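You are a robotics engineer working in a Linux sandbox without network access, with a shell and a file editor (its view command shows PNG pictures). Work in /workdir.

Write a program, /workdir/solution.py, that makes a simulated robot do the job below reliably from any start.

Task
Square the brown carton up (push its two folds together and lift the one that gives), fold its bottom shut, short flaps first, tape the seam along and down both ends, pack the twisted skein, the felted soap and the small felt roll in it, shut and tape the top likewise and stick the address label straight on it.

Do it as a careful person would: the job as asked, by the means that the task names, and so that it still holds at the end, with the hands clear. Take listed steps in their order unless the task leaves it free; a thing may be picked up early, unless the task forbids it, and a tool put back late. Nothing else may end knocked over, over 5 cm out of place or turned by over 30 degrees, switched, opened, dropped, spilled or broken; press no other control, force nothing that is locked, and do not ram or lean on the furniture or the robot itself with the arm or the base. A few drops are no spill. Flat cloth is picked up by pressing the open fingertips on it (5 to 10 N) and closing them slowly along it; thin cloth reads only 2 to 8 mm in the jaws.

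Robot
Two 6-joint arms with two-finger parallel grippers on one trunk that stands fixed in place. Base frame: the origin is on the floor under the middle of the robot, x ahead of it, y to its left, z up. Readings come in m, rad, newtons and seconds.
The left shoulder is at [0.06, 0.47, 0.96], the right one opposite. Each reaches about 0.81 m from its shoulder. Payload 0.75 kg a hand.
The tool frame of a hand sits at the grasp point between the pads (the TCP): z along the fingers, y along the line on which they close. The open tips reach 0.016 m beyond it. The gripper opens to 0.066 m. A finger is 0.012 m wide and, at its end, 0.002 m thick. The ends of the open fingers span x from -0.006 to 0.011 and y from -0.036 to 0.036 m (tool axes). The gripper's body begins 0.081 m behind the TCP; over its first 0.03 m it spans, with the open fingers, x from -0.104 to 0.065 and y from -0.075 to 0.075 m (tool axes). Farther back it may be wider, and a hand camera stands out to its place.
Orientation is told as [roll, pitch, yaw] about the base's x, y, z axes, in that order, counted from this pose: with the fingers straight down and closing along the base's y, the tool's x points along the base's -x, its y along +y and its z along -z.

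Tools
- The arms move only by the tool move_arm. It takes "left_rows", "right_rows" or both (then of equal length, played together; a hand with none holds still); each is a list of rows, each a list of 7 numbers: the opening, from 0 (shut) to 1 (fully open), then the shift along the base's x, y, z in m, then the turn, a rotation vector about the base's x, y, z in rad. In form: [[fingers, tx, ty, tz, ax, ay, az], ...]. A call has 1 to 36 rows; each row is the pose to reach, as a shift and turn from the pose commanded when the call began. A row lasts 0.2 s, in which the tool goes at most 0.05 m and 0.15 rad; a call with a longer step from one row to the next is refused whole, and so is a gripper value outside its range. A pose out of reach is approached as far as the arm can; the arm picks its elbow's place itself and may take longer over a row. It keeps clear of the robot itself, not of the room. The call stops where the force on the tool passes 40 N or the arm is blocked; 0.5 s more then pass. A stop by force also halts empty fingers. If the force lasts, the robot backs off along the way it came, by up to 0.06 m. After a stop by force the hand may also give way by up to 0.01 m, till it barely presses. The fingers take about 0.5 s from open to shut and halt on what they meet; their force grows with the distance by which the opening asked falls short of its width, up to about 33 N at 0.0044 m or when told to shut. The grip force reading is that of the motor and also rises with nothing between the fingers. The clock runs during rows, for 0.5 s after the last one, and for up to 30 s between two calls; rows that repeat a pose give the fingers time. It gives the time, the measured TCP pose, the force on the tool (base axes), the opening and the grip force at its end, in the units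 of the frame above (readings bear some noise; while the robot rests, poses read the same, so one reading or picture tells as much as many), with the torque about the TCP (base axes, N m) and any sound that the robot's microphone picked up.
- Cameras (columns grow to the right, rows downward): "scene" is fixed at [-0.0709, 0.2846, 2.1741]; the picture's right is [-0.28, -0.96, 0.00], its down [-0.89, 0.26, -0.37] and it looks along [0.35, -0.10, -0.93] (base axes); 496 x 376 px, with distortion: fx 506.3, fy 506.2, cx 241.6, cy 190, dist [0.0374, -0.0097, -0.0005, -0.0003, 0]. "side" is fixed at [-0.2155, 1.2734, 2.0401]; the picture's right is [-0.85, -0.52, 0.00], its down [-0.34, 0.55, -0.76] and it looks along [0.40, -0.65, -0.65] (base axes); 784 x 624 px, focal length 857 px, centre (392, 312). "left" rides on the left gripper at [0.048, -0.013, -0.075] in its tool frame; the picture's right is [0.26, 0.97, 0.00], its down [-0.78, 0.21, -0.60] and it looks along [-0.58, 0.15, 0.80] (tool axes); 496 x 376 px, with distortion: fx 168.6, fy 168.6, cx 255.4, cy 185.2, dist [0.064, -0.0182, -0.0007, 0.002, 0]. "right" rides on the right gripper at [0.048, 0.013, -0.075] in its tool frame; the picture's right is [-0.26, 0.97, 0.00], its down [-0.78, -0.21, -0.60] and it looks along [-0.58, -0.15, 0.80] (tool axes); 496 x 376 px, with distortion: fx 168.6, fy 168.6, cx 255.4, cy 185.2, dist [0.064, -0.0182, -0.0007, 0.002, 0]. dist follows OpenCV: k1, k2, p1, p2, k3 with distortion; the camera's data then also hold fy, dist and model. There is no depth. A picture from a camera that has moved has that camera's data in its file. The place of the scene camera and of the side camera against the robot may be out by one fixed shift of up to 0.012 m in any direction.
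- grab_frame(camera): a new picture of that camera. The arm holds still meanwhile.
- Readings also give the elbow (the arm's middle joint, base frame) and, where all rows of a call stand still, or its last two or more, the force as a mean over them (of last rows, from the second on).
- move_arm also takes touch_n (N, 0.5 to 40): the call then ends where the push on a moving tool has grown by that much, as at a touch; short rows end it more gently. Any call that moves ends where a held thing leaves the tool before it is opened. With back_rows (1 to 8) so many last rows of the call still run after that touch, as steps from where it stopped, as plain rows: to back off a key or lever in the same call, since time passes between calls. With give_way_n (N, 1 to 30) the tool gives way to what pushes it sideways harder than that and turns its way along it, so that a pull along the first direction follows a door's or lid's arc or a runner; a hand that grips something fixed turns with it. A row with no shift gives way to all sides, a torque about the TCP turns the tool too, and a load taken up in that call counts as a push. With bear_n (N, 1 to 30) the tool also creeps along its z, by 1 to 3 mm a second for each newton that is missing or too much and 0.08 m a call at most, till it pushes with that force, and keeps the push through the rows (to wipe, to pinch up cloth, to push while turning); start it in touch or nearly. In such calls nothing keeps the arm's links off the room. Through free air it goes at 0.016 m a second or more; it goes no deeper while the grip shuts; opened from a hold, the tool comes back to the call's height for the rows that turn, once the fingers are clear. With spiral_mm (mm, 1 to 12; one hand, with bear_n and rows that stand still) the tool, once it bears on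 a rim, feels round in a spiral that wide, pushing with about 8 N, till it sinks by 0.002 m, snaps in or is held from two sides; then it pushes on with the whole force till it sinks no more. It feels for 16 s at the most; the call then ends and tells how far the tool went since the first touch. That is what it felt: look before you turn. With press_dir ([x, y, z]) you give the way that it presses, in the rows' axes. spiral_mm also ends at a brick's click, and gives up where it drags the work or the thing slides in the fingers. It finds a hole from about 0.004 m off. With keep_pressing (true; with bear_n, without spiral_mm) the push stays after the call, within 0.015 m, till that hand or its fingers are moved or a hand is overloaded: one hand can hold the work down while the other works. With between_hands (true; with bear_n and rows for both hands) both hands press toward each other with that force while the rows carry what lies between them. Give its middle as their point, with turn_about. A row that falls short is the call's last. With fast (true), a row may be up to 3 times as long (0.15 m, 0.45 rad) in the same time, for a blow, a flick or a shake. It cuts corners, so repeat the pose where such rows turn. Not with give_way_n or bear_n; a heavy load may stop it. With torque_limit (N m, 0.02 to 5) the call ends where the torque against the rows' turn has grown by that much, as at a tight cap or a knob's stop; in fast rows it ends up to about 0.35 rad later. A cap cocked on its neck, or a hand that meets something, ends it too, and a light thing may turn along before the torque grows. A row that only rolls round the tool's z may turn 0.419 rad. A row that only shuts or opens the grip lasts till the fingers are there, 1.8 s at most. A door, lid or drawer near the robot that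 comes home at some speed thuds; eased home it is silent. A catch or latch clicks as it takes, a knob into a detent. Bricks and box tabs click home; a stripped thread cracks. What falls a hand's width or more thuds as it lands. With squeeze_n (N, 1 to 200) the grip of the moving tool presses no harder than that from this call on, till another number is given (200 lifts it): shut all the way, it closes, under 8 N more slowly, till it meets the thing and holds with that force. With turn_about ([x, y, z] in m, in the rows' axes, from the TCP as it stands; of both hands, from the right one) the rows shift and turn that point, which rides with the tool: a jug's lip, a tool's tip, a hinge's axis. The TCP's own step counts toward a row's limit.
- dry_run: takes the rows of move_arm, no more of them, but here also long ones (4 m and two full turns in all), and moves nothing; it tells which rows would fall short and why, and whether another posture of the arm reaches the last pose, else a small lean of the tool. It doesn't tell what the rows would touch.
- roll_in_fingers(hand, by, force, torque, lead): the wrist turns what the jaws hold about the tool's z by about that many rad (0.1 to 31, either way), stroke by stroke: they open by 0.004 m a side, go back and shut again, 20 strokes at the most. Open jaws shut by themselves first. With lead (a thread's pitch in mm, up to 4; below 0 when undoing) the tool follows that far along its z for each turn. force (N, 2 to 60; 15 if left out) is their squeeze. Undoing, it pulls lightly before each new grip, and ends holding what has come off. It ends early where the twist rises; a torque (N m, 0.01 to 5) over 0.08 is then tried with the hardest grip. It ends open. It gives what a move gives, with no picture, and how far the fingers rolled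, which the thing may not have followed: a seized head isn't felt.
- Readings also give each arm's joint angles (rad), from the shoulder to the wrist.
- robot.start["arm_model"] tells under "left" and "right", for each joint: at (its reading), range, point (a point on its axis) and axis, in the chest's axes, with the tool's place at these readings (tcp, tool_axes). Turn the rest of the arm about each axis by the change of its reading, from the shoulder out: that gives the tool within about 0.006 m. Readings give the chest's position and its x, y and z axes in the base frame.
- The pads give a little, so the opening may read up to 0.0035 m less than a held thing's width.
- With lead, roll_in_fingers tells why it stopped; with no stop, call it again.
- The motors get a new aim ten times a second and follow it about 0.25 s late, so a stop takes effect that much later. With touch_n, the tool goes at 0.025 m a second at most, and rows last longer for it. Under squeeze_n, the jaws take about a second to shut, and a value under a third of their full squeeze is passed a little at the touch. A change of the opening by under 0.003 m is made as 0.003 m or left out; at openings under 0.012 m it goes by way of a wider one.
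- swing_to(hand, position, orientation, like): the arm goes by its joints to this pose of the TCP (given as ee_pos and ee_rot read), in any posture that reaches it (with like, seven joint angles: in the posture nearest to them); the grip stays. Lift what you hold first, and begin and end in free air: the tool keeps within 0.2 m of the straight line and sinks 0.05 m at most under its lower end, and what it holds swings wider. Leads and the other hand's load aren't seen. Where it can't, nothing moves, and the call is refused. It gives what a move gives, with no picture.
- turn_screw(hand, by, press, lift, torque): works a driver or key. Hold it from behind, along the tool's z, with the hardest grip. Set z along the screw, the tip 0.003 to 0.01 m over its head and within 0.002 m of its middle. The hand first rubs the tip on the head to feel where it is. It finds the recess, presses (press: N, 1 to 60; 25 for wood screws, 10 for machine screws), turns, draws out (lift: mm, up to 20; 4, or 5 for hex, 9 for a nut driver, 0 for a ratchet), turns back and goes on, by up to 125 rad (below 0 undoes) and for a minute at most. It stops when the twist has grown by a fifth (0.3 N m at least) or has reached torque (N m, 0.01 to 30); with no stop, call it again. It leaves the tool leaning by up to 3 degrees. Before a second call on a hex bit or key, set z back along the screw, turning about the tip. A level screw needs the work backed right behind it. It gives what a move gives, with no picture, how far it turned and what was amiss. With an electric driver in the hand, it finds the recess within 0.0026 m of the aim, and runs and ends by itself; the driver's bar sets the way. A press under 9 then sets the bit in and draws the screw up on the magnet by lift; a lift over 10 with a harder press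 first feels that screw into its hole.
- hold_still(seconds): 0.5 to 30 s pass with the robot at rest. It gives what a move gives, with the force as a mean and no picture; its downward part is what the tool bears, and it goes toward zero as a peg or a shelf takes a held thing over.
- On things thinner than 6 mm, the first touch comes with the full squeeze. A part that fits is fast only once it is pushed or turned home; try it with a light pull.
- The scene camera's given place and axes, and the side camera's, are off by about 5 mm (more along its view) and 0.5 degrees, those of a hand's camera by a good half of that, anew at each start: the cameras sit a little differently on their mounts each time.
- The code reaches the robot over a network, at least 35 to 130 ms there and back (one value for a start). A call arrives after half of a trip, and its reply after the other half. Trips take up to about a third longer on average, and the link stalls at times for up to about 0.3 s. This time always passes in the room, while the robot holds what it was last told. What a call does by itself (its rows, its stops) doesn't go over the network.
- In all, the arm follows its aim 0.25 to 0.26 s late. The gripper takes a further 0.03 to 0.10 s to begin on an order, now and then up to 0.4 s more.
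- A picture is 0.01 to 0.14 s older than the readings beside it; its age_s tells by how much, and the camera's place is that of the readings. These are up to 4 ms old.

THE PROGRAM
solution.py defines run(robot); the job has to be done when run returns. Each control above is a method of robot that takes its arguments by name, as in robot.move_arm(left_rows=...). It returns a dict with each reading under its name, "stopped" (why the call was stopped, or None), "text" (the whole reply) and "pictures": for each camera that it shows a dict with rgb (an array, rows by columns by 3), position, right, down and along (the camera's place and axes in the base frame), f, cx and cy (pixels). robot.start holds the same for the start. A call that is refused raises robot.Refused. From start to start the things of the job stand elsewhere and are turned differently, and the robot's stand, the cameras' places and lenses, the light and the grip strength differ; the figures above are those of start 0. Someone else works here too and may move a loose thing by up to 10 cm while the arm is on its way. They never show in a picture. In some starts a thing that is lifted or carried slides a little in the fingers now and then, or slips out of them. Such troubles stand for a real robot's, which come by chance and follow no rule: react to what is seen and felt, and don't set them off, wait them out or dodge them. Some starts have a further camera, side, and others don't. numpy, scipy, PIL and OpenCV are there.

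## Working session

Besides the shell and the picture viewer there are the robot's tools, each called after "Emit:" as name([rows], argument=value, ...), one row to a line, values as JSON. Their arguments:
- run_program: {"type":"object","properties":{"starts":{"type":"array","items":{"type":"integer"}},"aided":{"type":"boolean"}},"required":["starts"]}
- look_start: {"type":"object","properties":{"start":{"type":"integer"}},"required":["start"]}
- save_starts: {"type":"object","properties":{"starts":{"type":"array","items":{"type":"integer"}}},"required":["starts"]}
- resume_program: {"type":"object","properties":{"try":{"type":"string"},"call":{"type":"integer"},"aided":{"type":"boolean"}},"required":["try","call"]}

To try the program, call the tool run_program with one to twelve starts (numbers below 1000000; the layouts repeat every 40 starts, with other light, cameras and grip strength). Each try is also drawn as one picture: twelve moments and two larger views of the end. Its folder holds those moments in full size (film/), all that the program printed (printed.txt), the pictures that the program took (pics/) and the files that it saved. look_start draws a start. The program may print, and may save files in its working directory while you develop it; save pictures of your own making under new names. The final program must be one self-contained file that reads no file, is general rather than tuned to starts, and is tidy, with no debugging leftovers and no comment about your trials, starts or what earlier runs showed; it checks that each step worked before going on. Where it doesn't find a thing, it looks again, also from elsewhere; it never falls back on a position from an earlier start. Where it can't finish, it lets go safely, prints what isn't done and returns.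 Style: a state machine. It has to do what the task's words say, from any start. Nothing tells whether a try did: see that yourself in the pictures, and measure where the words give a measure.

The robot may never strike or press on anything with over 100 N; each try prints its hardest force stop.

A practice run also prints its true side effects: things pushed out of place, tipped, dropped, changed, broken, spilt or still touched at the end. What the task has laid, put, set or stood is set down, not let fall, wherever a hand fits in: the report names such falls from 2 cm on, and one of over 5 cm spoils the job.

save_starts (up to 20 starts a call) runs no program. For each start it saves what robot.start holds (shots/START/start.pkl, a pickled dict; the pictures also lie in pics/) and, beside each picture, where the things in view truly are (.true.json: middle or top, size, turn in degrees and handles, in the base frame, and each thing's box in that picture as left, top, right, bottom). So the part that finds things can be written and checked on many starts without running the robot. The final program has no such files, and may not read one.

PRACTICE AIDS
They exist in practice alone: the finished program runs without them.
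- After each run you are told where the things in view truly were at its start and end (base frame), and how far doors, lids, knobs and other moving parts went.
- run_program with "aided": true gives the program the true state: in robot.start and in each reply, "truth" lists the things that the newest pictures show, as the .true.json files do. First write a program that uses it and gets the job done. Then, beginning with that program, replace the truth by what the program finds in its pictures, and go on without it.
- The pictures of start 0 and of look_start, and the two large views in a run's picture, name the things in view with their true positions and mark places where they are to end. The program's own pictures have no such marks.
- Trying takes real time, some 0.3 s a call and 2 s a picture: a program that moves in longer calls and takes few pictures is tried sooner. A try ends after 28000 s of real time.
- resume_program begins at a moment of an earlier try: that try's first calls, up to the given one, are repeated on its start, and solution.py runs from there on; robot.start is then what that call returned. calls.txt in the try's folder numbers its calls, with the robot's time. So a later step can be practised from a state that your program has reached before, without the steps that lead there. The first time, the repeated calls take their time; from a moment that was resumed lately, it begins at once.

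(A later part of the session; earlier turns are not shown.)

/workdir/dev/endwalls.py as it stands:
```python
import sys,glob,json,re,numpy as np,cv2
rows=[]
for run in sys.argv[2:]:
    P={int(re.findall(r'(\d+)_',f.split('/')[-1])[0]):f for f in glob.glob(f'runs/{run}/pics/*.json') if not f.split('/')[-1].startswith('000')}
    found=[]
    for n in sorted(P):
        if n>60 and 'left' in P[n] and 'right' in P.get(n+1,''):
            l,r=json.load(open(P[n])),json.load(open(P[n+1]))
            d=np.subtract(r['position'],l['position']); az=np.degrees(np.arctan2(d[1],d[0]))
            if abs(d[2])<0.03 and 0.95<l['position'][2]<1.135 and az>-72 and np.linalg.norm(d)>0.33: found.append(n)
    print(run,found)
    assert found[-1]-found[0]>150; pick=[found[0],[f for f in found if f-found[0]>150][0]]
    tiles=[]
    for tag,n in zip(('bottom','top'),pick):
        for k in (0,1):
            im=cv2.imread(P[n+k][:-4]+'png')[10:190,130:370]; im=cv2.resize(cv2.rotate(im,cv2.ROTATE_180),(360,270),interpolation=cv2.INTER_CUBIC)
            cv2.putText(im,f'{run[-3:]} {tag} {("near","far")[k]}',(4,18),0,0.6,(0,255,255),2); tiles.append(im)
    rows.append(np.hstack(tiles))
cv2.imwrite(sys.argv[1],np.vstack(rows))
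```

View /workdir/tmp/a.png

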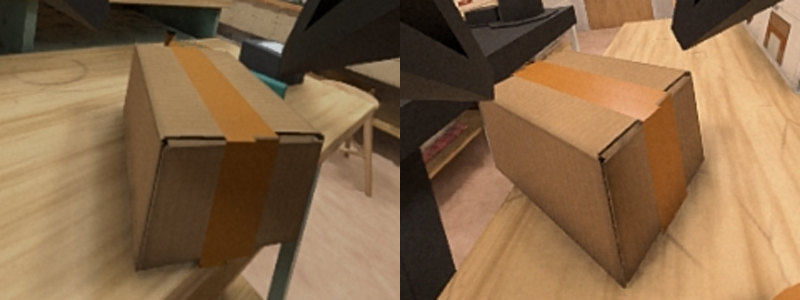

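Emit:
run_program(starts=[237,238,241,242,246,249,250,251,252,255])

```text
start 237: the program ran to its end; ended at 949 s after 556 calls; force stops 0; side effects: none; picture: runs/195_start237/film.png
truly, at the start (base frame, m): twisted skein middle [0.38, 0.365, 0.758], turned -71.0 degrees; brown carton inside top [0.448, -0.002, 0.813], turned -97.0 degrees; felted soap middle [0.579, 0.317, 0.756], turned -58.0 degrees; small felt roll middle [0.511, 0.186, 0.759], turned -50.0 degrees; address label middle [0.489, -0.518, 0.815], turned -113.0 degrees; brown carton back bottom flap middle [0.389, -0.136, 0.751], turned to 0.0 degrees (shut 90.0, open 0.0); brown carton right bottom flap middle [0.389, -0.171, 0.744], turned to -0.0 degrees (shut 90.0, open 0.0); brown carton back wall middle [0.475, -0.146, 0.751], turned to 178.0 degrees (shut 90.0, open 0.0); brown carton right wall middle [0.47, -0.181, 0.744], turned to 2.0 degrees (shut 90.0, open 0.0); brown carton left bottom flap middle [0.415, 0.038, 0.748], turned to 0.0 degrees (shut 90.0, open 0.0); brown carton front bottom flap middle [0.406, 0.003, 0.742], turned to 0.0 degrees (shut 90.0, open 0.0); brown carton back top flap middle [0.56, -0.157, 0.751], turned to 0.0 degrees (shut 90.0, open 0.0); brown carton right top flap middle [0.552, -0.191, 0.744], turned to -0.0 degrees (shut 90.0, open 0.0); brown carton left wall middle [0.496, 0.027, 0.748], turned to 2.0 degrees (shut 90.0, open 0.0); brown carton front top flap middle [0.578, -0.018, 0.742], turned to 0.0 degrees (shut 90.0, open 0.0); brown carton left top flap middle [0.578, 0.017, 0.748], turned to 0.0 degrees (shut 90.0, open 0.0)
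truly, at the end (base frame, m): brown carton middle [0.377, -0.058, 0.792], turned 149.0 degrees; twisted skein middle [0.367, -0.025, 0.766], turned -28.0 degrees; brown carton inside top [0.414, 0.003, 0.748], turned 149.0 degrees; felted soap middle [0.415, 0.04, 0.762], turned -40.0 degrees; small felt roll middle [0.375, 0.014, 0.78], turned -33.0 degrees; address label middle [0.394, -0.013, 0.845], turned -121.0 degrees; brown carton right top flap middle [0.351, 0.042, 0.839], turned to 90.0 degrees (shut 90.0, open 0.0); brown carton front top flap middle [0.395, -0.028, 0.843], turned to 90.3 degrees (shut 90.0, open 0.0); brown carton back top flap middle [0.429, 0.037, 0.843], turned to 90.3 degrees (shut 90.0, open 0.0); brown carton left top flap middle [0.473, -0.033, 0.839], turned to 90.0 degrees (shut 90.0, open 0.0); brown carton right wall middle [0.32, 0.059, 0.792], turned to 88.2 degrees (shut 90.0, open 0.0); brown carton back wall middle [0.447, 0.067, 0.792], turned to 91.8 degrees (shut 90.0, open 0.0); brown carton left wall middle [0.504, -0.05, 0.792], turned to 88.2 degrees (shut 90.0, open 0.0); brown carton right bottom flap middle [0.351, 0.042, 0.745], turned to 89.7 degrees (shut 90.0, open 0.0); brown carton front bottom flap middle [0.395, -0.028, 0.742], turned to 90.0 degrees (shut 90.0, open 0.0); brown carton back bottom flap middle [0.429, 0.037, 0.742], turned to 90.0 degrees (shut 90.0, open 0.0)
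truly, parts that move: brown carton back bottom flap turns from 90 (shut) to 0 (open) degrees: 0 at the start, -1 to 90.4 on the way, 90 at the end; brown carton right bottom flap turns from 90 (shut) to 0 (open) degrees: -0 at the start, -0.6 to 158.6 on the way, 89.7 at the end; brown carton back wall turns from 90 (shut) to 0 (open) degrees: 178 at the start, 45 to 178 on the way, 91.8 at the end; brown carton right wall turns from 90 (shut) to 0 (open) degrees: 2 at the start, 2 to 135 on the way, 88.2 at the end; brown carton left bottom flap turns from 90 (shut) to 0 (open) degrees: 0 at the start, -1.7 to 106.5 on the way, 89.7 at the end; brown carton front bottom flap turns from 90 (shut) to 0 (open) degrees: 0 at the start, -4.5 to 90.5 on the way, 90 at the end; brown carton back top flap turns from 90 (shut) to 0 (open) degrees: 0 at the start, -37 to 90.4 on the way, 90.3 at the end; brown carton right top flap turns from 90 (shut) to 0 (open) degrees: -0 at the start, -1.7 to 105.6 on the way, 90 at the end

start 238: the program ran to its end; ended at 927 s after 559 calls; force stops 0; side effects: none; picture: runs/195_start238/film.png
truly, at the start (base frame, m): brown carton middle [0.472, 0.012, 0.742], turned -120.0 degrees; twisted skein middle [0.37, 0.251, 0.758], turned -96.0 degrees; brown carton inside top [0.433, 0.034, 0.813], turned -120.0 degrees; felted soap middle [0.523, 0.261, 0.756], turned -68.0 degrees; small felt roll middle [0.5, 0.39, 0.759], turned 22.0 degrees; address label middle [0.51, -0.548, 0.815], turned -104.0 degrees; brown carton back wall middle [0.401, -0.109, 0.751], turned to 178.0 degrees (shut 90.0, open 0.0); brown carton back top flap middle [0.476, -0.153, 0.751], turned to 0.0 degrees (shut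 90.0, open 0.0); brown carton back bottom flap middle [0.327, -0.066, 0.751], turned to 0.0 degrees (shut 90.0, open 0.0); brown carton left bottom flap middle [0.418, 0.083, 0.748], turned to 0.0 degrees (shut 90.0, open 0.0); brown carton front top flap middle [0.546, -0.032, 0.742], turned to 0.0 degrees (shut 90.0, open 0.0); brown carton front bottom flap middle [0.397, 0.055, 0.742], turned to 0.0 degrees (shut 90.0, open 0.0); brown carton left wall middle [0.489, 0.042, 0.748], turned to 2.0 degrees (shut 90.0, open 0.0); teal tape gun middle [0.527, -0.347, 0.769], turned -1.0 degrees; brown carton left top flap middle [0.561, 0.001, 0.748], turned to 0.0 degrees (shut 90.0, open 0.0); leaflet middle [0.684, 0.227, 0.887], turned -89.0 degrees
truly, at the end (base frame, m): brown carton middle [0.36, -0.048, 0.792], turned 153.0 degrees; twisted skein middle [0.344, -0.015, 0.766], turned -28.0 degrees; brown carton inside top [0.392, 0.016, 0.748], turned 153.0 degrees; felted soap middle [0.385, 0.059, 0.762], turned -29.0 degrees; small felt roll middle [0.353, 0.023, 0.778], turned 153.0 degrees; address label middle [0.375, 0.0, 0.845], turned -117.0 degrees; brown carton front top flap middle [0.376, -0.016, 0.843], turned to 90.3 degrees (shut 90.0, open 0.0); brown carton right top flap middle [0.327, 0.051, 0.839], turned to 90.0 degrees (shut 90.0, open 0.0); brown carton back top flap middle [0.403, 0.051, 0.843], turned to 90.3 degrees (shut 90.0, open 0.0); brown carton left top flap middle [0.452, -0.016, 0.839], turned to 90.9 degrees (shut 90.0, open 0.0); brown carton back wall middle [0.419, 0.083, 0.792], turned to 92.8 degrees (shut 90.0, open 0.0); brown carton right wall middle [0.294, 0.066, 0.792], turned to 87.2 degrees (shut 90.0,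 open 0.0); brown carton left wall middle [0.485, -0.031, 0.792], turned to 87.2 degrees (shut 90.0, open 0.0); brown carton front bottom flap middle [0.376, -0.016, 0.742], turned to 90.0 degrees (shut 90.0, open 0.0); brown carton back bottom flap middle [0.403, 0.051, 0.742], turned to 90.0 degrees (shut 90.0, open 0.0); brown carton left bottom flap middle [0.452, -0.016, 0.745], turned to 89.7 degrees (shut 90.0, open 0.0)
truly, parts that move: brown carton back wall turns from 90 (shut) to 0 (open) degrees: 178 at the start, 45 to 178 on the way, 92.8 at the end; brown carton back top flap turns from 90 (shut) to 0 (open) degrees: 0 at the start, -36.3 to 90.4 on the way, 90.3 at the end; brown carton back bottom flap turns from 90 (shut) to 0 (open) degrees: 0 at the start, 0 to 90.4 on the way, 90 at the end; brown carton left bottom flap turns from 90 (shut) to 0 (open) degrees: 0 at the start, -2.1 to 105.6 on the way, 89.7 at the end; brown carton front top flap turns from 90 (shut) to 0 (open) degrees: 0 at the start, -38.8 to 90.4 on the way, 90.3 at the end; brown carton front bottom flap turns from 90 (shut) to 0 (open) degrees: 0 at the start, -3.9 to 90.7 on the way, 90 at the end; brown carton left wall turns from 90 (shut) to 0 (open) degrees: 2 at the start, 2 to 135 on the way, 87.2 at the end; brown carton left top flap turns from 90 (shut) to 0 (open) degrees: 0 at the start, -2.3 to 164.1 on the way, 90.9 at the end

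start 241: the program ran to its end; ended at 917 s after 540 calls; force stops 0; side effects: none; picture: runs/195_start241/film.png
truly, at the start (base frame, m): brown carton middle [0.465, 0.11, 0.742], turned -90.0 degrees; twisted skein middle [0.337, 0.382, 0.758], turned -107.0 degrees; brown carton inside top [0.42, 0.11, 0.813], turned -90.0 degrees; felted soap middle [0.532, 0.296, 0.756], turned -39.0 degrees; small felt roll middle [0.535, 0.441, 0.759], turned 103.0 degrees; address label middle [0.495, -0.41, 0.815], turned -90.0 degrees; brown carton back bottom flap middle [0.379, -0.03, 0.751], turned to 0.0 degrees (shut 90.0, open 0.0); brown carton right bottom flap middle [0.383, -0.065, 0.744], turned to -0.0 degrees (shut 90.0, open 0.0); brown carton back wall middle [0.465, -0.03, 0.751], turned to 178.0 degrees (shut 90.0, open 0.0); brown carton right wall middle [0.465, -0.065, 0.744], turned to 2.0 degrees (shut 90.0, open 0.0); leaflet middle [0.684, 0.32, 0.887], turned -90.0 degrees; brown carton front bottom flap middle [0.379, 0.11, 0.742], turned to 0.0 degrees (shut 90.0, open 0.0); brown carton left bottom flap middle [0.383, 0.145, 0.748], turned to 0.0 degrees (shut 90.0, open 0.0); brown carton back top flap middle [0.551, -0.03, 0.751], turned to 0.0 degrees (shut 90.0, open 0.0); brown carton right top flap middle [0.547, -0.065, 0.744], turned to -0.0 degrees (shut 90.0, open 0.0); brown carton left wall middle [0.465, 0.145, 0.748], turned to 2.0 degrees (shut 90.0, open 0.0)
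truly, at the end (base frame, m): brown carton middle [0.356, -0.056, 0.792], turned 153.0 degrees; twisted skein middle [0.342, -0.022, 0.766], turned -26.0 degrees; brown carton inside top [0.389, 0.007, 0.748], turned 153.0 degrees; felted soap middle [0.384, 0.047, 0.762], turned -31.0 degrees; small felt roll middle [0.352, 0.014, 0.783], turned 154.0 degrees; address label middle [0.373, -0.011, 0.845], turned -118.0 degrees; brown carton front top flap middle [0.373, -0.025, 0.843], turned to 90.3 degrees (shut 90.0, open 0.0); brown carton right top flap middle [0.325, 0.041, 0.839], turned to 89.9 degrees (shut 90.0, open 0.0); brown carton back top flap middle [0.404, 0.041, 0.843], turned to 90.3 degrees (shut 90.0, open 0.0); brown carton left top flap middle [0.451, -0.025, 0.839], turned to 90.0 degrees (shut 90.0, open 0.0); brown carton right wall middle [0.294, 0.057, 0.792], turned to 88.9 degrees (shut 90.0, open 0.0); brown carton back wall middle [0.42, 0.072, 0.792], turned to 91.1 degrees (shut 90.0, open 0.0); brown carton left wall middle [0.483, -0.041, 0.792], turned to 88.9 degrees (shut 90.0, open 0.0); brown carton right bottom flap middle [0.325, 0.041, 0.745], turned to 89.7 degrees (shut 90.0, open 0.0); teal tape gun middle [0.488, -0.252, 0.769], turned 7.0 degrees; brown carton front bottom flap middle [0.373, -0.025, 0.742], turned to 90.0 degrees (shut 90.0, open 0.0)
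truly, parts that move: brown carton back bottom flap turns from 90 (shut) to 0 (open) degrees: 0 at the start, 0 to 90.4 on the way, 90 at the end; brown carton right bottom flap turns from 90 (shut) to 0 (open) degrees: -0 at the start, -0 to 159.5 on the way, 89.7 at the end; brown carton back wall turns from 90 (shut) to 0 (open) degrees: 178 at the start, 45 to 178 on the way, 91.1 at the end; brown carton right wall turns from 90 (shut) to 0 (open) degrees: 2 at the start, 2 to 135 on the way, 88.9 at the end; brown carton front bottom flap turns from 90 (shut) to 0 (open) degrees: 0 at the start, -4.8 to 90.4 on the way, 90 at the end; brown carton left bottom flap turns from 90 (shut) to 0 (open) degrees: 0 at the start, -2 to 101.5 on the way, 89.7 at the end; brown carton back top flap turns from 90 (shut) to 0 (open) degrees: 0 at the start, -36.1 to 90.3 on the way, 90.3 at the end; brown carton right top flap turns from 90 (shut) to 0 (open) degrees: -0 at the start, -0 to 102.7 on the way, 89.9 at the end

start 242: the program ran to its end; ended at 902 s after 531 calls; force stops 0; side effects: none; picture: runs/195_start242/film.png
truly, at the start (base frame, m): brown carton middle [0.379, 0.138, 0.742], turned -82.0 degrees; twisted skein middle [0.294, 0.369, 0.758], turned -112.0 degrees; brown carton inside top [0.335, 0.131, 0.813], turned -82.0 degrees; felted soap middle [0.41, 0.369, 0.756], turned 144.0 degrees; small felt roll middle [0.497, 0.365, 0.759], turned -94.0 degrees; address label middle [0.541, -0.487, 0.815], turned -92.0 degrees; brown carton back bottom flap middle [0.312, -0.013, 0.751], turned to 0.0 degrees (shut 90.0, open 0.0); brown carton back wall middle [0.398, -0.001, 0.751], turned to 178.0 degrees (shut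 90.0, open 0.0); brown carton back top flap middle [0.483, 0.011, 0.751], turned to 0.0 degrees (shut 90.0, open 0.0); leaflet middle [0.634, 0.27, 0.887], turned -90.0 degrees; brown carton front bottom flap middle [0.293, 0.126, 0.742], turned to 0.0 degrees (shut 90.0, open 0.0); brown carton left wall middle [0.374, 0.172, 0.748], turned to 2.0 degrees (shut 90.0, open 0.0); brown carton left top flap middle [0.456, 0.184, 0.748], turned to 0.0 degrees (shut 90.0, open 0.0); brown carton left bottom flap middle [0.292, 0.161, 0.748], turned to 0.0 degrees (shut 90.0, open 0.0); brown carton front top flap middle [0.464, 0.149, 0.742], turned to 0.0 degrees (shut 90.0, open 0.0); bobbin winder plug middle [0.752, 0.31, 0.995], turned 90.0 degrees
truly, at the end (base frame, m): brown carton middle [0.355, -0.052, 0.792], turned 152.0 degrees; twisted skein middle [0.34, -0.016, 0.766], turned -30.0 degrees; brown carton inside top [0.388, 0.011, 0.748], turned 152.0 degrees; felted soap middle [0.381, 0.05, 0.762], turned 151.0 degrees; small felt roll middle [0.353, 0.02, 0.788], turned -28.0 degrees; address label middle [0.377, -0.006, 0.845], turned -118.0 degrees; brown carton right top flap middle [0.323, 0.047, 0.839], turned to 89.9 degrees (shut 90.0, open 0.0); brown carton front top flap middle [0.371, -0.021, 0.843], turned to 90.3 degrees (shut 90.0, open 0.0); brown carton back top flap middle [0.399, 0.046, 0.843], turned to 90.3 degrees (shut 90.0, open 0.0); brown carton left top flap middle [0.447, -0.022, 0.839], turned to 90.0 degrees (shut 90.0, open 0.0); brown carton back wall middle [0.416, 0.078, 0.792], turned to 92.7 degrees (shut 90.0, open 0.0); brown carton right wall middle [0.291, 0.063, 0.792], turned to 87.3 degrees (shut 90.0, open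 0.0); brown carton left wall middle [0.48, -0.037, 0.792], turned to 87.3 degrees (shut 90.0, open 0.0); brown carton front bottom flap middle [0.371, -0.021, 0.742], turned to 90.0 degrees (shut 90.0, open 0.0); brown carton back bottom flap middle [0.399, 0.046, 0.742], turned to 90.0 degrees (shut 90.0, open 0.0); leaflet middle [0.634, 0.27, 0.887], turned -90.0 degrees
truly, parts that move: brown carton back bottom flap turns from 90 (shut) to 0 (open) degrees: 0 at the start, -0.2 to 90.3 on the way, 90 at the end; brown carton back wall turns from 90 (shut) to 0 (open) degrees: 178 at the start, 45 to 178 on the way, 92.7 at the end; brown carton back top flap turns from 90 (shut) to 0 (open) degrees: 0 at the start, -36 to 90.3 on the way, 90.3 at the end; brown carton front bottom flap turns from 90 (shut) to 0 (open) degrees: 0 at the start, -4.7 to 90.4 on the way, 90 at the end; brown carton left wall turns from 90 (shut) to 0 (open) degrees: 2 at the start, 2 to 135 on the way, 87.3 at the end; brown carton left top flap turns from 90 (shut) to 0 (open) degrees: 0 at the start, -1.4 to 160.1 on the way, 90 at the end; brown carton left bottom flap turns from 90 (shut) to 0 (open) degrees: 0 at the start, -2 to 104.3 on the way, 89.7 at the end; brown carton front top flap turns from 90 (shut) to 0 (open) degrees: 0 at the start, -36.3 to 90.4 on the way, 90.3 at the end

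start 246: the program ran to its end; ended at 950 s after 558 calls; force stops 0; side effects: none; picture: runs/195_start246/film.png
truly, at the start (base frame, m): brown carton middle [0.515, 0.11, 0.742], turned -90.0 degrees; twisted skein middle [0.471, 0.307, 0.758], turned 158.0 degrees; brown carton inside top [0.47, 0.11, 0.813], turned -90.0 degrees; felted soap middle [0.503, 0.471, 0.756], turned 102.0 degrees; small felt roll middle [0.379, 0.472, 0.759], turned -114.0 degrees; address label middle [0.545, -0.41, 0.815], turned -90.0 degrees; brown carton back bottom flap middle [0.429, -0.03, 0.751], turned to 0.0 degrees (shut 90.0, open 0.0); brown carton left bottom flap middle [0.433, 0.145, 0.748], turned to 0.0 degrees (shut 90.0, open 0.0); brown carton back wall middle [0.515, -0.03, 0.751], turned to 178.0 degrees (shut 90.0, open 0.0); brown carton front bottom flap middle [0.429, 0.11, 0.742], turned to 0.0 degrees (shut 90.0, open 0.0); brown carton left wall middle [0.515, 0.145, 0.748], turned to 2.0 degrees (shut 90.0, open 0.0); brown carton back top flap middle [0.601, -0.03, 0.751], turned to 0.0 degrees (shut 90.0, open 0.0); brown carton left top flap middle [0.597, 0.145, 0.748], turned to 0.0 degrees (shut 90.0, open 0.0); teal tape gun middle [0.539, -0.243, 0.769], turned 6.0 degrees; leaflet middle [0.734, 0.32, 0.887], turned -90.0 degrees; brown carton front top flap middle [0.601, 0.11, 0.742], turned to 0.0 degrees (shut 90.0, open 0.0)
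truly, at the end (base frame, m): brown carton middle [0.379, -0.064, 0.792], turned 150.0 degrees; twisted skein middle [0.367, -0.03, 0.766], turned 152.0 degrees; brown carton inside top [0.414, -0.002, 0.748], turned 150.0 degrees; felted soap middle [0.405, 0.04, 0.762], turned 148.0 degrees; small felt roll middle [0.376, 0.006, 0.784], turned -28.0 degrees; address label middle [0.404, -0.017, 0.846], turned -120.0 degrees; brown carton front top flap middle [0.396, -0.033, 0.843], turned to 90.3 degrees (shut 90.0, open 0.0); brown carton right top flap middle [0.351, 0.036, 0.839], turned to 90.0 degrees (shut 90.0, open 0.0); brown carton back top flap middle [0.427, 0.033, 0.843], turned to 90.3 degrees (shut 90.0, open 0.0); brown carton left top flap middle [0.473, -0.037, 0.839], turned to 90.0 degrees (shut 90.0, open 0.0); brown carton right wall middle [0.319, 0.053, 0.792], turned to 87.3 degrees (shut 90.0, open 0.0); brown carton back wall middle [0.445, 0.063, 0.792], turned to 92.7 degrees (shut 90.0, open 0.0); brown carton left wall middle [0.504, -0.053, 0.792], turned to 87.3 degrees (shut 90.0, open 0.0); brown carton front bottom flap middle [0.396, -0.033, 0.742], turned to 90.0 degrees (shut 90.0, open 0.0); brown carton back bottom flap middle [0.427, 0.033, 0.742], turned to 90.0 degrees (shut 90.0, open 0.0); teal tape gun middle [0.54, -0.249, 0.769], turned 7.0 degrees
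truly, parts that move: brown carton back bottom flap turns from 90 (shut) to 0 (open) degrees: 0 at the start, 0 to 90.4 on the way, 90 at the end; brown carton left bottom flap turns from 90 (shut) to 0 (open) degrees: 0 at the start, -2.1 to 104.5 on the way, 89.7 at the end; brown carton back wall turns from 90 (shut) to 0 (open) degrees: 178 at the start, 45 to 178 on the way, 92.7 at the end; brown carton front bottom flap turns from 90 (shut) to 0 (open) degrees: 0 at the start, -4.6 to 90.7 on the way, 90 at the end; brown carton left wall turns from 90 (shut) to 0 (open) degrees: 2 at the start, 2 to 135 on the way, 87.3 at the end; brown carton back top flap turns from 90 (shut) to 0 (open) degrees: 0 at the start, -35.1 to 90.4 on the way, 90.3 at the end; brown carton left top flap turns from 90 (shut) to 0 (open) degrees: 0 at the start, -5.3 to 160.9 on the way, 90 at the end; brown carton front top flap turns from 90 (shut) to 0 (open) degrees: 0 at the start, -35.8 to 90.4 on the way, 90.3 at the end

start 249: the program ran to its end; ended at 931 s after 531 calls; force stops 0; side effects: none; picture: runs/195_start249/film.png
truly, at the start (base frame, m): brown carton middle [0.388, 0.106, 0.742], turned -79.0 degrees; twisted skein middle [0.353, 0.394, 0.758], turned 94.0 degrees; brown carton inside top [0.344, 0.097, 0.813], turned -79.0 degrees; felted soap middle [0.503, 0.271, 0.756], turned -2.0 degrees; small felt roll middle [0.474, 0.393, 0.759], turned 156.0 degrees; address label middle [0.451, -0.46, 0.815], turned -56.0 degrees; leaflet middle [0.661, 0.258, 0.887], turned -89.0 degrees; brown carton left top flap middle [0.463, 0.155, 0.748], turned to 0.0 degrees (shut 90.0, open 0.0); brown carton left wall middle [0.382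, 0.14, 0.748], turned to 2.0 degrees (shut 90.0, open 0.0); brown carton back bottom flap middle [0.329, -0.048, 0.751], turned to 0.0 degrees (shut 90.0, open 0.0); brown carton front top flap middle [0.473, 0.122, 0.742], turned to 0.0 degrees (shut 90.0, open 0.0); brown carton front bottom flap middle [0.303, 0.09, 0.742], turned to 0.0 degrees (shut 90.0, open 0.0); brown carton back wall middle [0.414, -0.032, 0.751], turned to 178.0 degrees (shut 90.0, open 0.0); brown carton left bottom flap middle [0.301, 0.125, 0.748], turned to 0.0 degrees (shut 90.0, open 0.0); bobbin winder plug middle [0.802, 0.36, 0.995], turned 90.0 degrees; brown carton back top flap middle [0.499, -0.016, 0.751], turned to 0.0 degrees (shut 90.0, open 0.0)
truly, at the end (base frame, m): brown carton middle [0.359, -0.044, 0.792], turned 153.0 degrees; twisted skein middle [0.345, -0.007, 0.766], turned 153.0 degrees; brown carton inside top [0.391, 0.02, 0.748], turned 153.0 degrees; felted soap middle [0.383, 0.057, 0.762], turned 152.0 degrees; small felt roll middle [0.358, 0.027, 0.79], turned 154.0 degrees; address label middle [0.381, -0.002, 0.845], turned 62.0 degrees; brown carton front top flap middle [0.375, -0.012, 0.843], turned to 90.3 degrees (shut 90.0, open 0.0); brown carton right top flap middle [0.326, 0.055, 0.839], turned to 90.0 degrees (shut 90.0, open 0.0); brown carton back top flap middle [0.402, 0.055, 0.843], turned to 90.3 degrees (shut 90.0, open 0.0); brown carton left top flap middle [0.451, -0.012, 0.839], turned to 90.0 degrees (shut 90.0, open 0.0); brown carton right wall middle [0.293, 0.07, 0.792], turned to 87.5 degrees (shut 90.0, open 0.0); brown carton back wall middle [0.418, 0.087, 0.792], turned to 92.5 degrees (shut 90.0, open 0.0); brown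 carton left wall middle [0.484, -0.026, 0.792], turned to 87.5 degrees (shut 90.0, open 0.0); teal tape gun middle [0.471, -0.245, 0.769], turned -4.0 degrees; brown carton front bottom flap middle [0.375, -0.012, 0.742], turned to 90.0 degrees (shut 90.0, open 0.0); brown carton back bottom flap middle [0.402, 0.055, 0.742], turned to 90.0 degrees (shut 90.0, open 0.0)
truly, parts that move: brown carton left top flap turns from 90 (shut) to 0 (open) degrees: 0 at the start, -2 to 159.6 on the way, 90 at the end; brown carton left wall turns from 90 (shut) to 0 (open) degrees: 2 at the start, 2 to 135 on the way, 87.5 at the end; brown carton back bottom flap turns from 90 (shut) to 0 (open) degrees: 0 at the start, 0 to 90.4 on the way, 90 at the end; brown carton front top flap turns from 90 (shut) to 0 (open) degrees: 0 at the start, -37.9 to 90.4 on the way, 90.3 at the end; brown carton front bottom flap turns from 90 (shut) to 0 (open) degrees: 0 at the start, -4.4 to 90.6 on the way, 90 at the end; brown carton back wall turns from 90 (shut) to 0 (open) degrees: 178 at the start, 45 to 178 on the way, 92.5 at the end; brown carton left bottom flap turns from 90 (shut) to 0 (open) degrees: 0 at the start, -2 to 106.6 on the way, 89.7 at the end; brown carton back top flap turns from 90 (shut) to 0 (open) degrees: 0 at the start, -37.5 to 90.3 on the way, 90.3 at the end

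start 250: the program ran to its end; ended at 993 s after 564 calls; force stops 0; side effects: none; picture: runs/195_start250/film.png
truly, at the start (base frame, m): brown carton middle [0.418, 0.103, 0.742], turned -82.0 degrees; twisted skein middle [0.467, 0.254, 0.758], turned -2.0 degrees; brown carton inside top [0.374, 0.097, 0.813], turned -82.0 degrees; felted soap middle [0.368, 0.346, 0.756], turned -4.0 degrees; small felt roll middle [0.452, 0.452, 0.759], turned 158.0 degrees; address label middle [0.562, -0.438, 0.815], turned -71.0 degrees; brown carton back bottom flap middle [0.352, -0.047, 0.751], turned to 0.0 degrees (shut 90.0, open 0.0); brown carton back wall middle [0.437, -0.035, 0.751], turned to 178.0 degrees (shut 90.0, open 0.0); brown carton front bottom flap middle [0.333, 0.092, 0.742], turned to 0.0 degrees (shut 90.0, open 0.0); brown carton back top flap middle [0.523, -0.023, 0.751], turned to 0.0 degrees (shut 90.0, open 0.0); brown carton left bottom flap middle [0.332, 0.127, 0.748], turned to 0.0 degrees (shut 90.0, open 0.0); brown carton left wall middle [0.413, 0.138, 0.748], turned to 2.0 degrees (shut 90.0, open 0.0); teal tape gun middle [0.515, -0.215, 0.769], turned 11.0 degrees; leaflet middle [0.661, 0.271, 0.887], turned -86.0 degrees; brown carton front top flap middle [0.504, 0.115, 0.742], turned to 0.0 degrees (shut 90.0, open 0.0); brown carton left top flap middle [0.495, 0.149, 0.748], turned to 0.0 degrees (shut 90.0, open 0.0)
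truly, at the end (base frame, m): brown carton middle [0.364, -0.052, 0.792], turned 155.0 degrees; twisted skein middle [0.351, -0.018, 0.766], turned 158.0 degrees; brown carton inside top [0.395, 0.013, 0.748], turned 155.0 degrees; felted soap middle [0.388, 0.049, 0.762], turned 153.0 degrees; small felt roll middle [0.36, 0.018, 0.789], turned 158.0 degrees; address label middle [0.385, -0.009, 0.846], turned 64.0 degrees; brown carton front top flap middle [0.38, -0.02, 0.843], turned to 90.3 degrees (shut 90.0, open 0.0); brown carton right top flap middle [0.329, 0.045, 0.839], turned to 90.0 degrees (shut 90.0, open 0.0); brown carton back top flap middle [0.406, 0.048, 0.843], turned to 90.3 degrees (shut 90.0, open 0.0); brown carton left top flap middle [0.457, -0.018, 0.839], turned to 90.0 degrees (shut 90.0, open 0.0); brown carton back wall middle [0.421, 0.08, 0.792], turned to 92.2 degrees (shut 90.0, open 0.0); brown carton right wall middle [0.296, 0.06, 0.792], turned to 87.8 degrees (shut 90.0, open 0.0); brown carton left wall middle [0.489, -0.032, 0.792], turned to 87.8 degrees (shut 90.0, open 0.0); brown carton front bottom flap middle [0.38, -0.02, 0.742], turned to 90.0 degrees (shut 90.0, open 0.0); brown carton back bottom flap middle [0.406, 0.048, 0.742], turned to 90.0 degrees (shut 90.0, open 0.0); teal tape gun middle [0.515, -0.225, 0.769], turned 10.0 degrees
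truly, parts that move: brown carton back bottom flap turns from 90 (shut) to 0 (open) degrees: 0 at the start, 0 to 90.4 on the way, 90 at the end; brown carton back wall turns from 90 (shut) to 0 (open) degrees: 178 at the start, 45 to 178 on the way, 92.2 at the end; brown carton front bottom flap turns from 90 (shut) to 0 (open) degrees: 0 at the start, -4.5 to 90.5 on the way, 90 at the end; brown carton back top flap turns from 90 (shut) to 0 (open) degrees: 0 at the start, -36.7 to 90.3 on the way, 90.3 at the end; brown carton left bottom flap turns from 90 (shut) to 0 (open) degrees: 0 at the start, -1.7 to 106.1 on the way, 89.7 at the end; brown carton left wall turns from 90 (shut) to 0 (open) degrees: 2 at the start, 2 to 135 on the way, 87.8 at the end; brown carton front top flap turns from 90 (shut) to 0 (open) degrees: 0 at the start, -38.3 to 90.4 on the way, 90.3 at the end; brown carton left top flap turns from 90 (shut) to 0 (open) degrees: 0 at the start, -2.5 to 160.3 on the way, 90 at the end

start 251: the program ran to its end; ended at 986 s after 548 calls; force stops 0; side effects: none; picture: runs/195_start251/film.png
truly, at the start (base frame, m): brown carton middle [0.41, 0.198, 0.742], turned -84.0 degrees; twisted skein middle [0.412, 0.452, 0.758], turned -79.0 degrees; brown carton inside top [0.366, 0.193, 0.813], turned -84.0 degrees; felted soap middle [0.506, 0.401, 0.756], turned -73.0 degrees; small felt roll middle [0.594, 0.43, 0.759], turned 91.0 degrees; address label middle [0.622, -0.394, 0.815], turned -72.0 degrees; brown carton back bottom flap middle [0.339, 0.049, 0.751], turned to 0.0 degrees (shut 90.0, open 0.0); brown carton back wall middle [0.425, 0.058, 0.751], turned to 178.0 degrees (shut 90.0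, open 0.0); brown carton back top flap middle [0.51, 0.067, 0.751], turned to 0.0 degrees (shut 90.0, open 0.0); brown carton front bottom flap middle [0.324, 0.189, 0.742], turned to 0.0 degrees (shut 90.0, open 0.0); brown carton left bottom flap middle [0.324, 0.224, 0.748], turned to 0.0 degrees (shut 90.0, open 0.0); teal tape gun middle [0.55, -0.167, 0.769], turned 16.0 degrees; brown carton left wall middle [0.406, 0.232, 0.748], turned to 2.0 degrees (shut 90.0, open 0.0); leaflet middle [0.727, 0.4, 0.887], turned -90.0 degrees; brown carton front top flap middle [0.496, 0.206, 0.742], turned to 0.0 degrees (shut 90.0, open 0.0); brown carton left top flap middle [0.488, 0.241, 0.748], turned to 0.0 degrees (shut 90.0, open 0.0)
truly, at the end (base frame, m): brown carton middle [0.384, -0.062, 0.792], turned 148.0 degrees; twisted skein middle [0.371, -0.03, 0.766], turned -32.0 degrees; brown carton inside top [0.422, -0.001, 0.748], turned 148.0 degrees; felted soap middle [0.418, 0.045, 0.762], turned -34.0 degrees; small felt roll middle [0.382, 0.011, 0.772], turned 147.0 degrees; address label middle [0.409, -0.024, 0.845], turned 55.0 degrees; brown carton front top flap middle [0.403, -0.032, 0.843], turned to 90.3 degrees (shut 90.0, open 0.0); brown carton right top flap middle [0.36, 0.04, 0.839], turned to 90.0 degrees (shut 90.0, open 0.0); brown carton back top flap middle [0.436, 0.033, 0.843], turned to 90.3 degrees (shut 90.0, open 0.0); brown carton left top flap middle [0.479, -0.039, 0.839], turned to 90.9 degrees (shut 90.0, open 0.0); brown carton right wall middle [0.329, 0.057, 0.792], turned to 87.3 degrees (shut 90.0, open 0.0); brown carton back wall middle [0.455, 0.063, 0.792], turned to 92.7 degrees (shut 90.0, open 0.0); brown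 carton left wall middle [0.51, -0.057, 0.792], turned to 87.3 degrees (shut 90.0, open 0.0); brown carton front bottom flap middle [0.403, -0.032, 0.742], turned to 90.0 degrees (shut 90.0, open 0.0); teal tape gun middle [0.55, -0.178, 0.769], turned 15.0 degrees; brown carton back bottom flap middle [0.436, 0.033, 0.742], turned to 90.0 degrees (shut 90.0, open 0.0)
truly, parts that move: brown carton back bottom flap turns from 90 (shut) to 0 (open) degrees: 0 at the start, -0.4 to 90.4 on the way, 90 at the end; brown carton back wall turns from 90 (shut) to 0 (open) degrees: 178 at the start, 45 to 178 on the way, 92.7 at the end; brown carton back top flap turns from 90 (shut) to 0 (open) degrees: 0 at the start, -36.3 to 90.4 on the way, 90.3 at the end; brown carton front bottom flap turns from 90 (shut) to 0 (open) degrees: 0 at the start, -4.7 to 90.6 on the way, 90 at the end; brown carton left bottom flap turns from 90 (shut) to 0 (open) degrees: 0 at the start, -2.3 to 105.7 on the way, 89.7 at the end; brown carton left wall turns from 90 (shut) to 0 (open) degrees: 2 at the start, 2 to 135 on the way, 87.3 at the end; brown carton front top flap turns from 90 (shut) to 0 (open) degrees: 0 at the start, -37.6 to 90.4 on the way, 90.3 at the end; brown carton left top flap turns from 90 (shut) to 0 (open) degrees: 0 at the start, -4.7 to 163.6 on the way, 90.9 at the end

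start 252: the program ran to its end; ended at 956 s after 558 calls; force stops 0; side effects: none; picture: runs/195_start252/film.png
truly, at the start (base frame, m): brown carton middle [0.436, 0.102, 0.742], turned -91.0 degrees; twisted skein middle [0.355, 0.396, 0.758], turned -84.0 degrees; brown carton inside top [0.391, 0.102, 0.813], turned -91.0 degrees; felted soap middle [0.487, 0.394, 0.756], turned 17.0 degrees; small felt roll middle [0.465, 0.291, 0.759], turned -164.0 degrees; address label middle [0.556, -0.432, 0.815], turned -110.0 degrees; brown carton back bottom flap middle [0.347, -0.037, 0.751], turned to 0.0 degrees (shut 90.0, open 0.0); brown carton back wall middle [0.433, -0.038, 0.751], turned to 178.0 degrees (shut 90.0, open 0.0); leaflet middle [0.656, 0.356, 0.887], turned -87.0 degrees; brown carton back top flap middle [0.52, -0.04, 0.751], turned to 0.0 degrees (shut 90.0, open 0.0); brown carton front bottom flap middle [0.349, 0.103, 0.742], turned to 0.0 degrees (shut 90.0, open 0.0); brown carton left wall middle [0.436, 0.137, 0.748], turned to 2.0 degrees (shut 90.0, open 0.0); brown carton left bottom flap middle [0.354, 0.138, 0.748], turned to 0.0 degrees (shut 90.0, open 0.0); brown carton left top flap middle [0.519, 0.135, 0.748], turned to 0.0 degrees (shut 90.0, open 0.0); teal tape gun middle [0.508, -0.246, 0.769], turned -5.0 degrees; brown carton front top flap middle [0.522, 0.1, 0.742], turned to 0.0 degrees (shut 90.0, open 0.0)
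truly, at the end (base frame, m): brown carton middle [0.354, -0.048, 0.792], turned 155.0 degrees; twisted skein middle [0.338, -0.015, 0.766], turned -27.0 degrees; brown carton inside top [0.385, 0.017, 0.748], turned 155.0 degrees; felted soap middle [0.38, 0.061, 0.762], turned 153.0 degrees; small felt roll middle [0.353, 0.023, 0.766], turned -27.0 degrees; address label middle [0.369, 0.003, 0.845], turned -116.0 degrees; brown carton front top flap middle [0.369, -0.016, 0.843], turned to 90.3 degrees (shut 90.0, open 0.0); brown carton right top flap middle [0.318, 0.05, 0.839], turned to 90.0 degrees (shut 90.0, open 0.0); brown carton back top flap middle [0.394, 0.052, 0.843], turned to 90.3 degrees (shut 90.0, open 0.0); brown carton left top flap middle [0.445, -0.014, 0.839], turned to 90.4 degrees (shut 90.0, open 0.0); brown carton back wall middle [0.41, 0.084, 0.792], turned to 92.8 degrees (shut 90.0, open 0.0); brown carton right wall middle [0.285, 0.064, 0.792], turned to 87.2 degrees (shut 90.0, open 0.0); brown carton left wall middle [0.478, -0.028, 0.792], turned to 87.2 degrees (shut 90.0, open 0.0); brown carton front bottom flap middle [0.369, -0.016, 0.742], turned to 90.0 degrees (shut 90.0, open 0.0); brown carton back bottom flap middle [0.394, 0.052, 0.742], turned to 90.0 degrees (shut 90.0, open 0.0); brown carton left bottom flap middle [0.445, -0.014, 0.745], turned to 89.7 degrees (shut 90.0, open 0.0)
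truly, parts that move: brown carton back bottom flap turns from 90 (shut) to 0 (open) degrees: 0 at the start, 0 to 90.4 on the way, 90 at the end; brown carton back wall turns from 90 (shut) to 0 (open) degrees: 178 at the start, 45 to 178 on the way, 92.8 at the end; brown carton back top flap turns from 90 (shut) to 0 (open) degrees: 0 at the start, -36.1 to 90.4 on the way, 90.3 at the end; brown carton front bottom flap turns from 90 (shut) to 0 (open) degrees: 0 at the start, -4.6 to 90.7 on the way, 90 at the end; brown carton left wall turns from 90 (shut) to 0 (open) degrees: 2 at the start, 2 to 135 on the way, 87.2 at the end; brown carton left bottom flap turns from 90 (shut) to 0 (open) degrees: 0 at the start, -1.8 to 104.7 on the way, 89.7 at the end; brown carton left top flap turns from 90 (shut) to 0 (open) degrees: 0 at the start, -3.5 to 162.8 on the way, 90.4 at the end; brown carton front top flap turns from 90 (shut) to 0 (open) degrees: 0 at the start, -38.8 to 90.4 on the way, 90.3 at the end

start 255: the program ran to its end; ended at 948 s after 553 calls; force stops 0; side effects: none; picture: runs/195_start255/film.png
truly, at the start (base frame, m): brown carton middle [0.417, -0.014, 0.742], turned -77.0 degrees; twisted skein middle [0.369, 0.144, 0.758], turned -177.0 degrees; brown carton inside top [0.373, -0.024, 0.813], turned -77.0 degrees; felted soap middle [0.397, 0.325, 0.756], turned 8.0 degrees; small felt roll middle [0.281, 0.254, 0.759], turned -122.0 degrees; address label middle [0.38, -0.538, 0.815], turned -120.0 degrees; brown carton back bottom flap middle [0.363, -0.17, 0.751], turned to 0.0 degrees (shut 90.0, open 0.0); brown carton back wall middle [0.448, -0.151, 0.751], turned to 178.0 degrees (shut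 90.0, open 0.0); brown carton back top flap middle [0.532, -0.132, 0.751], turned to 0.0 degrees (shut 90.0, open 0.0); brown carton front bottom flap middle [0.332, -0.033, 0.742], turned to 0.0 degrees (shut 90.0, open 0.0); leaflet middle [0.618, 0.208, 0.887], turned -91.0 degrees; brown carton left bottom flap middle [0.329, 0.002, 0.748], turned to 0.0 degrees (shut 90.0, open 0.0); brown carton left wall middle [0.409, 0.02, 0.748], turned to 2.0 degrees (shut 90.0, open 0.0); teal tape gun middle [0.504, -0.354, 0.769], turned -6.0 degrees; brown carton front top flap middle [0.501, 0.005, 0.742], turned to 0.0 degrees (shut 90.0, open 0.0); brown carton left top flap middle [0.489, 0.038, 0.748], turned to 0.0 degrees (shut 90.0, open 0.0)
truly, at the end (base frame, m): brown carton middle [0.363, -0.054, 0.792], turned 151.0 degrees; twisted skein middle [0.35, -0.022, 0.766], turned -29.0 degrees; brown carton inside top [0.397, 0.009, 0.748], turned 151.0 degrees; felted soap middle [0.394, 0.052, 0.762], turned 148.0 degrees; small felt roll middle [0.362, 0.018, 0.766], turned -32.0 degrees; address label middle [0.389, -0.01, 0.845], turned 61.0 degrees; brown carton right top flap middle [0.333, 0.045, 0.839], turned to 90.0 degrees (shut 90.0, open 0.0); brown carton front top flap middle [0.38, -0.023, 0.843], turned to 90.3 degrees (shut 90.0, open 0.0); brown carton back top flap middle [0.41, 0.043, 0.843], turned to 90.3 degrees (shut 90.0, open 0.0); brown carton left top flap middle [0.457, -0.025, 0.839], turned to 90.0 degrees (shut 90.0, open 0.0); brown carton right wall middle [0.301, 0.061, 0.792], turned to 87.7 degrees (shut 90.0, open 0.0); brown carton back wall middle [0.427, 0.074, 0.792], turned to 92.3 degrees (shut 90.0, open 0.0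); brown carton left wall middle [0.489, -0.041, 0.792], turned to 87.7 degrees (shut 90.0, open 0.0); leaflet middle [0.618, 0.208, 0.887], turned -91.0 degrees; brown carton front bottom flap middle [0.38, -0.023, 0.742], turned to 90.0 degrees (shut 90.0, open 0.0); brown carton back bottom flap middle [0.41, 0.043, 0.742], turned to 90.0 degrees (shut 90.0, open 0.0)
truly, parts that move: brown carton back bottom flap turns from 90 (shut) to 0 (open) degrees: 0 at the start, 0 to 90.4 on the way, 90 at the end; brown carton back wall turns from 90 (shut) to 0 (open) degrees: 178 at the start, 45 to 178 on the way, 92.3 at the end; brown carton back top flap turns from 90 (shut) to 0 (open) degrees: 0 at the start, -36.8 to 90.4 on the way, 90.3 at the end; brown carton front bottom flap turns from 90 (shut) to 0 (open) degrees: 0 at the start, -4.7 to 90.7 on the way, 90 at the end; brown carton left bottom flap turns from 90 (shut) to 0 (open) degrees: 0 at the start, -1.3 to 104.8 on the way, 89.7 at the end; brown carton left wall turns from 90 (shut) to 0 (open) degrees: 2 at the start, 2 to 135 on the way, 87.7 at the end; brown carton front top flap turns from 90 (shut) to 0 (open) degrees: 0 at the start, -37.6 to 90.4 on the way, 90.3 at the end; brown carton left top flap turns from 90 (shut) to 0 (open) degrees: 0 at the start, -1.9 to 159.2 on the way, 90 at the end
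```

```bash
cd /workdir && cmp solution.py tmp/final_193.py && cmp solution.py runs/195_start255/solution.py && echo "same build" ; for r in runs/195_*; do echo -n "$r:$(wc -c < $r/printed.txt) "; done; echo; python3 dev/endwalls.py tmp/ew1.png 195_start237 195_start238 195_start241 195_start242 195_start246; python3 dev/endwalls.py tmp/ew2.png 195_start249 195_start250 195_start251 195_start252 195_start255
```

```text
same build
runs/195_start237:0 runs/195_start238:0 runs/195_start241:0 runs/195_start242:0 runs/195_start246:0 runs/195_start249:0 runs/195_start250:0 runs/195_start251:0 runs/195_start252:0 runs/195_start255:0 
195_start237 [251, 537, 540]
195_start238 [250, 539, 542]
195_start241 [242, 520, 523]
195_start242 [223, 505, 508]
195_start246 [249, 537, 540]
195_start249 [224, 510, 513]
195_start250 [251, 536, 539, 568]
195_start251 [236, 522, 525, 552]
195_start252 [250, 536, 539]
195_start255 [253, 534, 537, 557]
```

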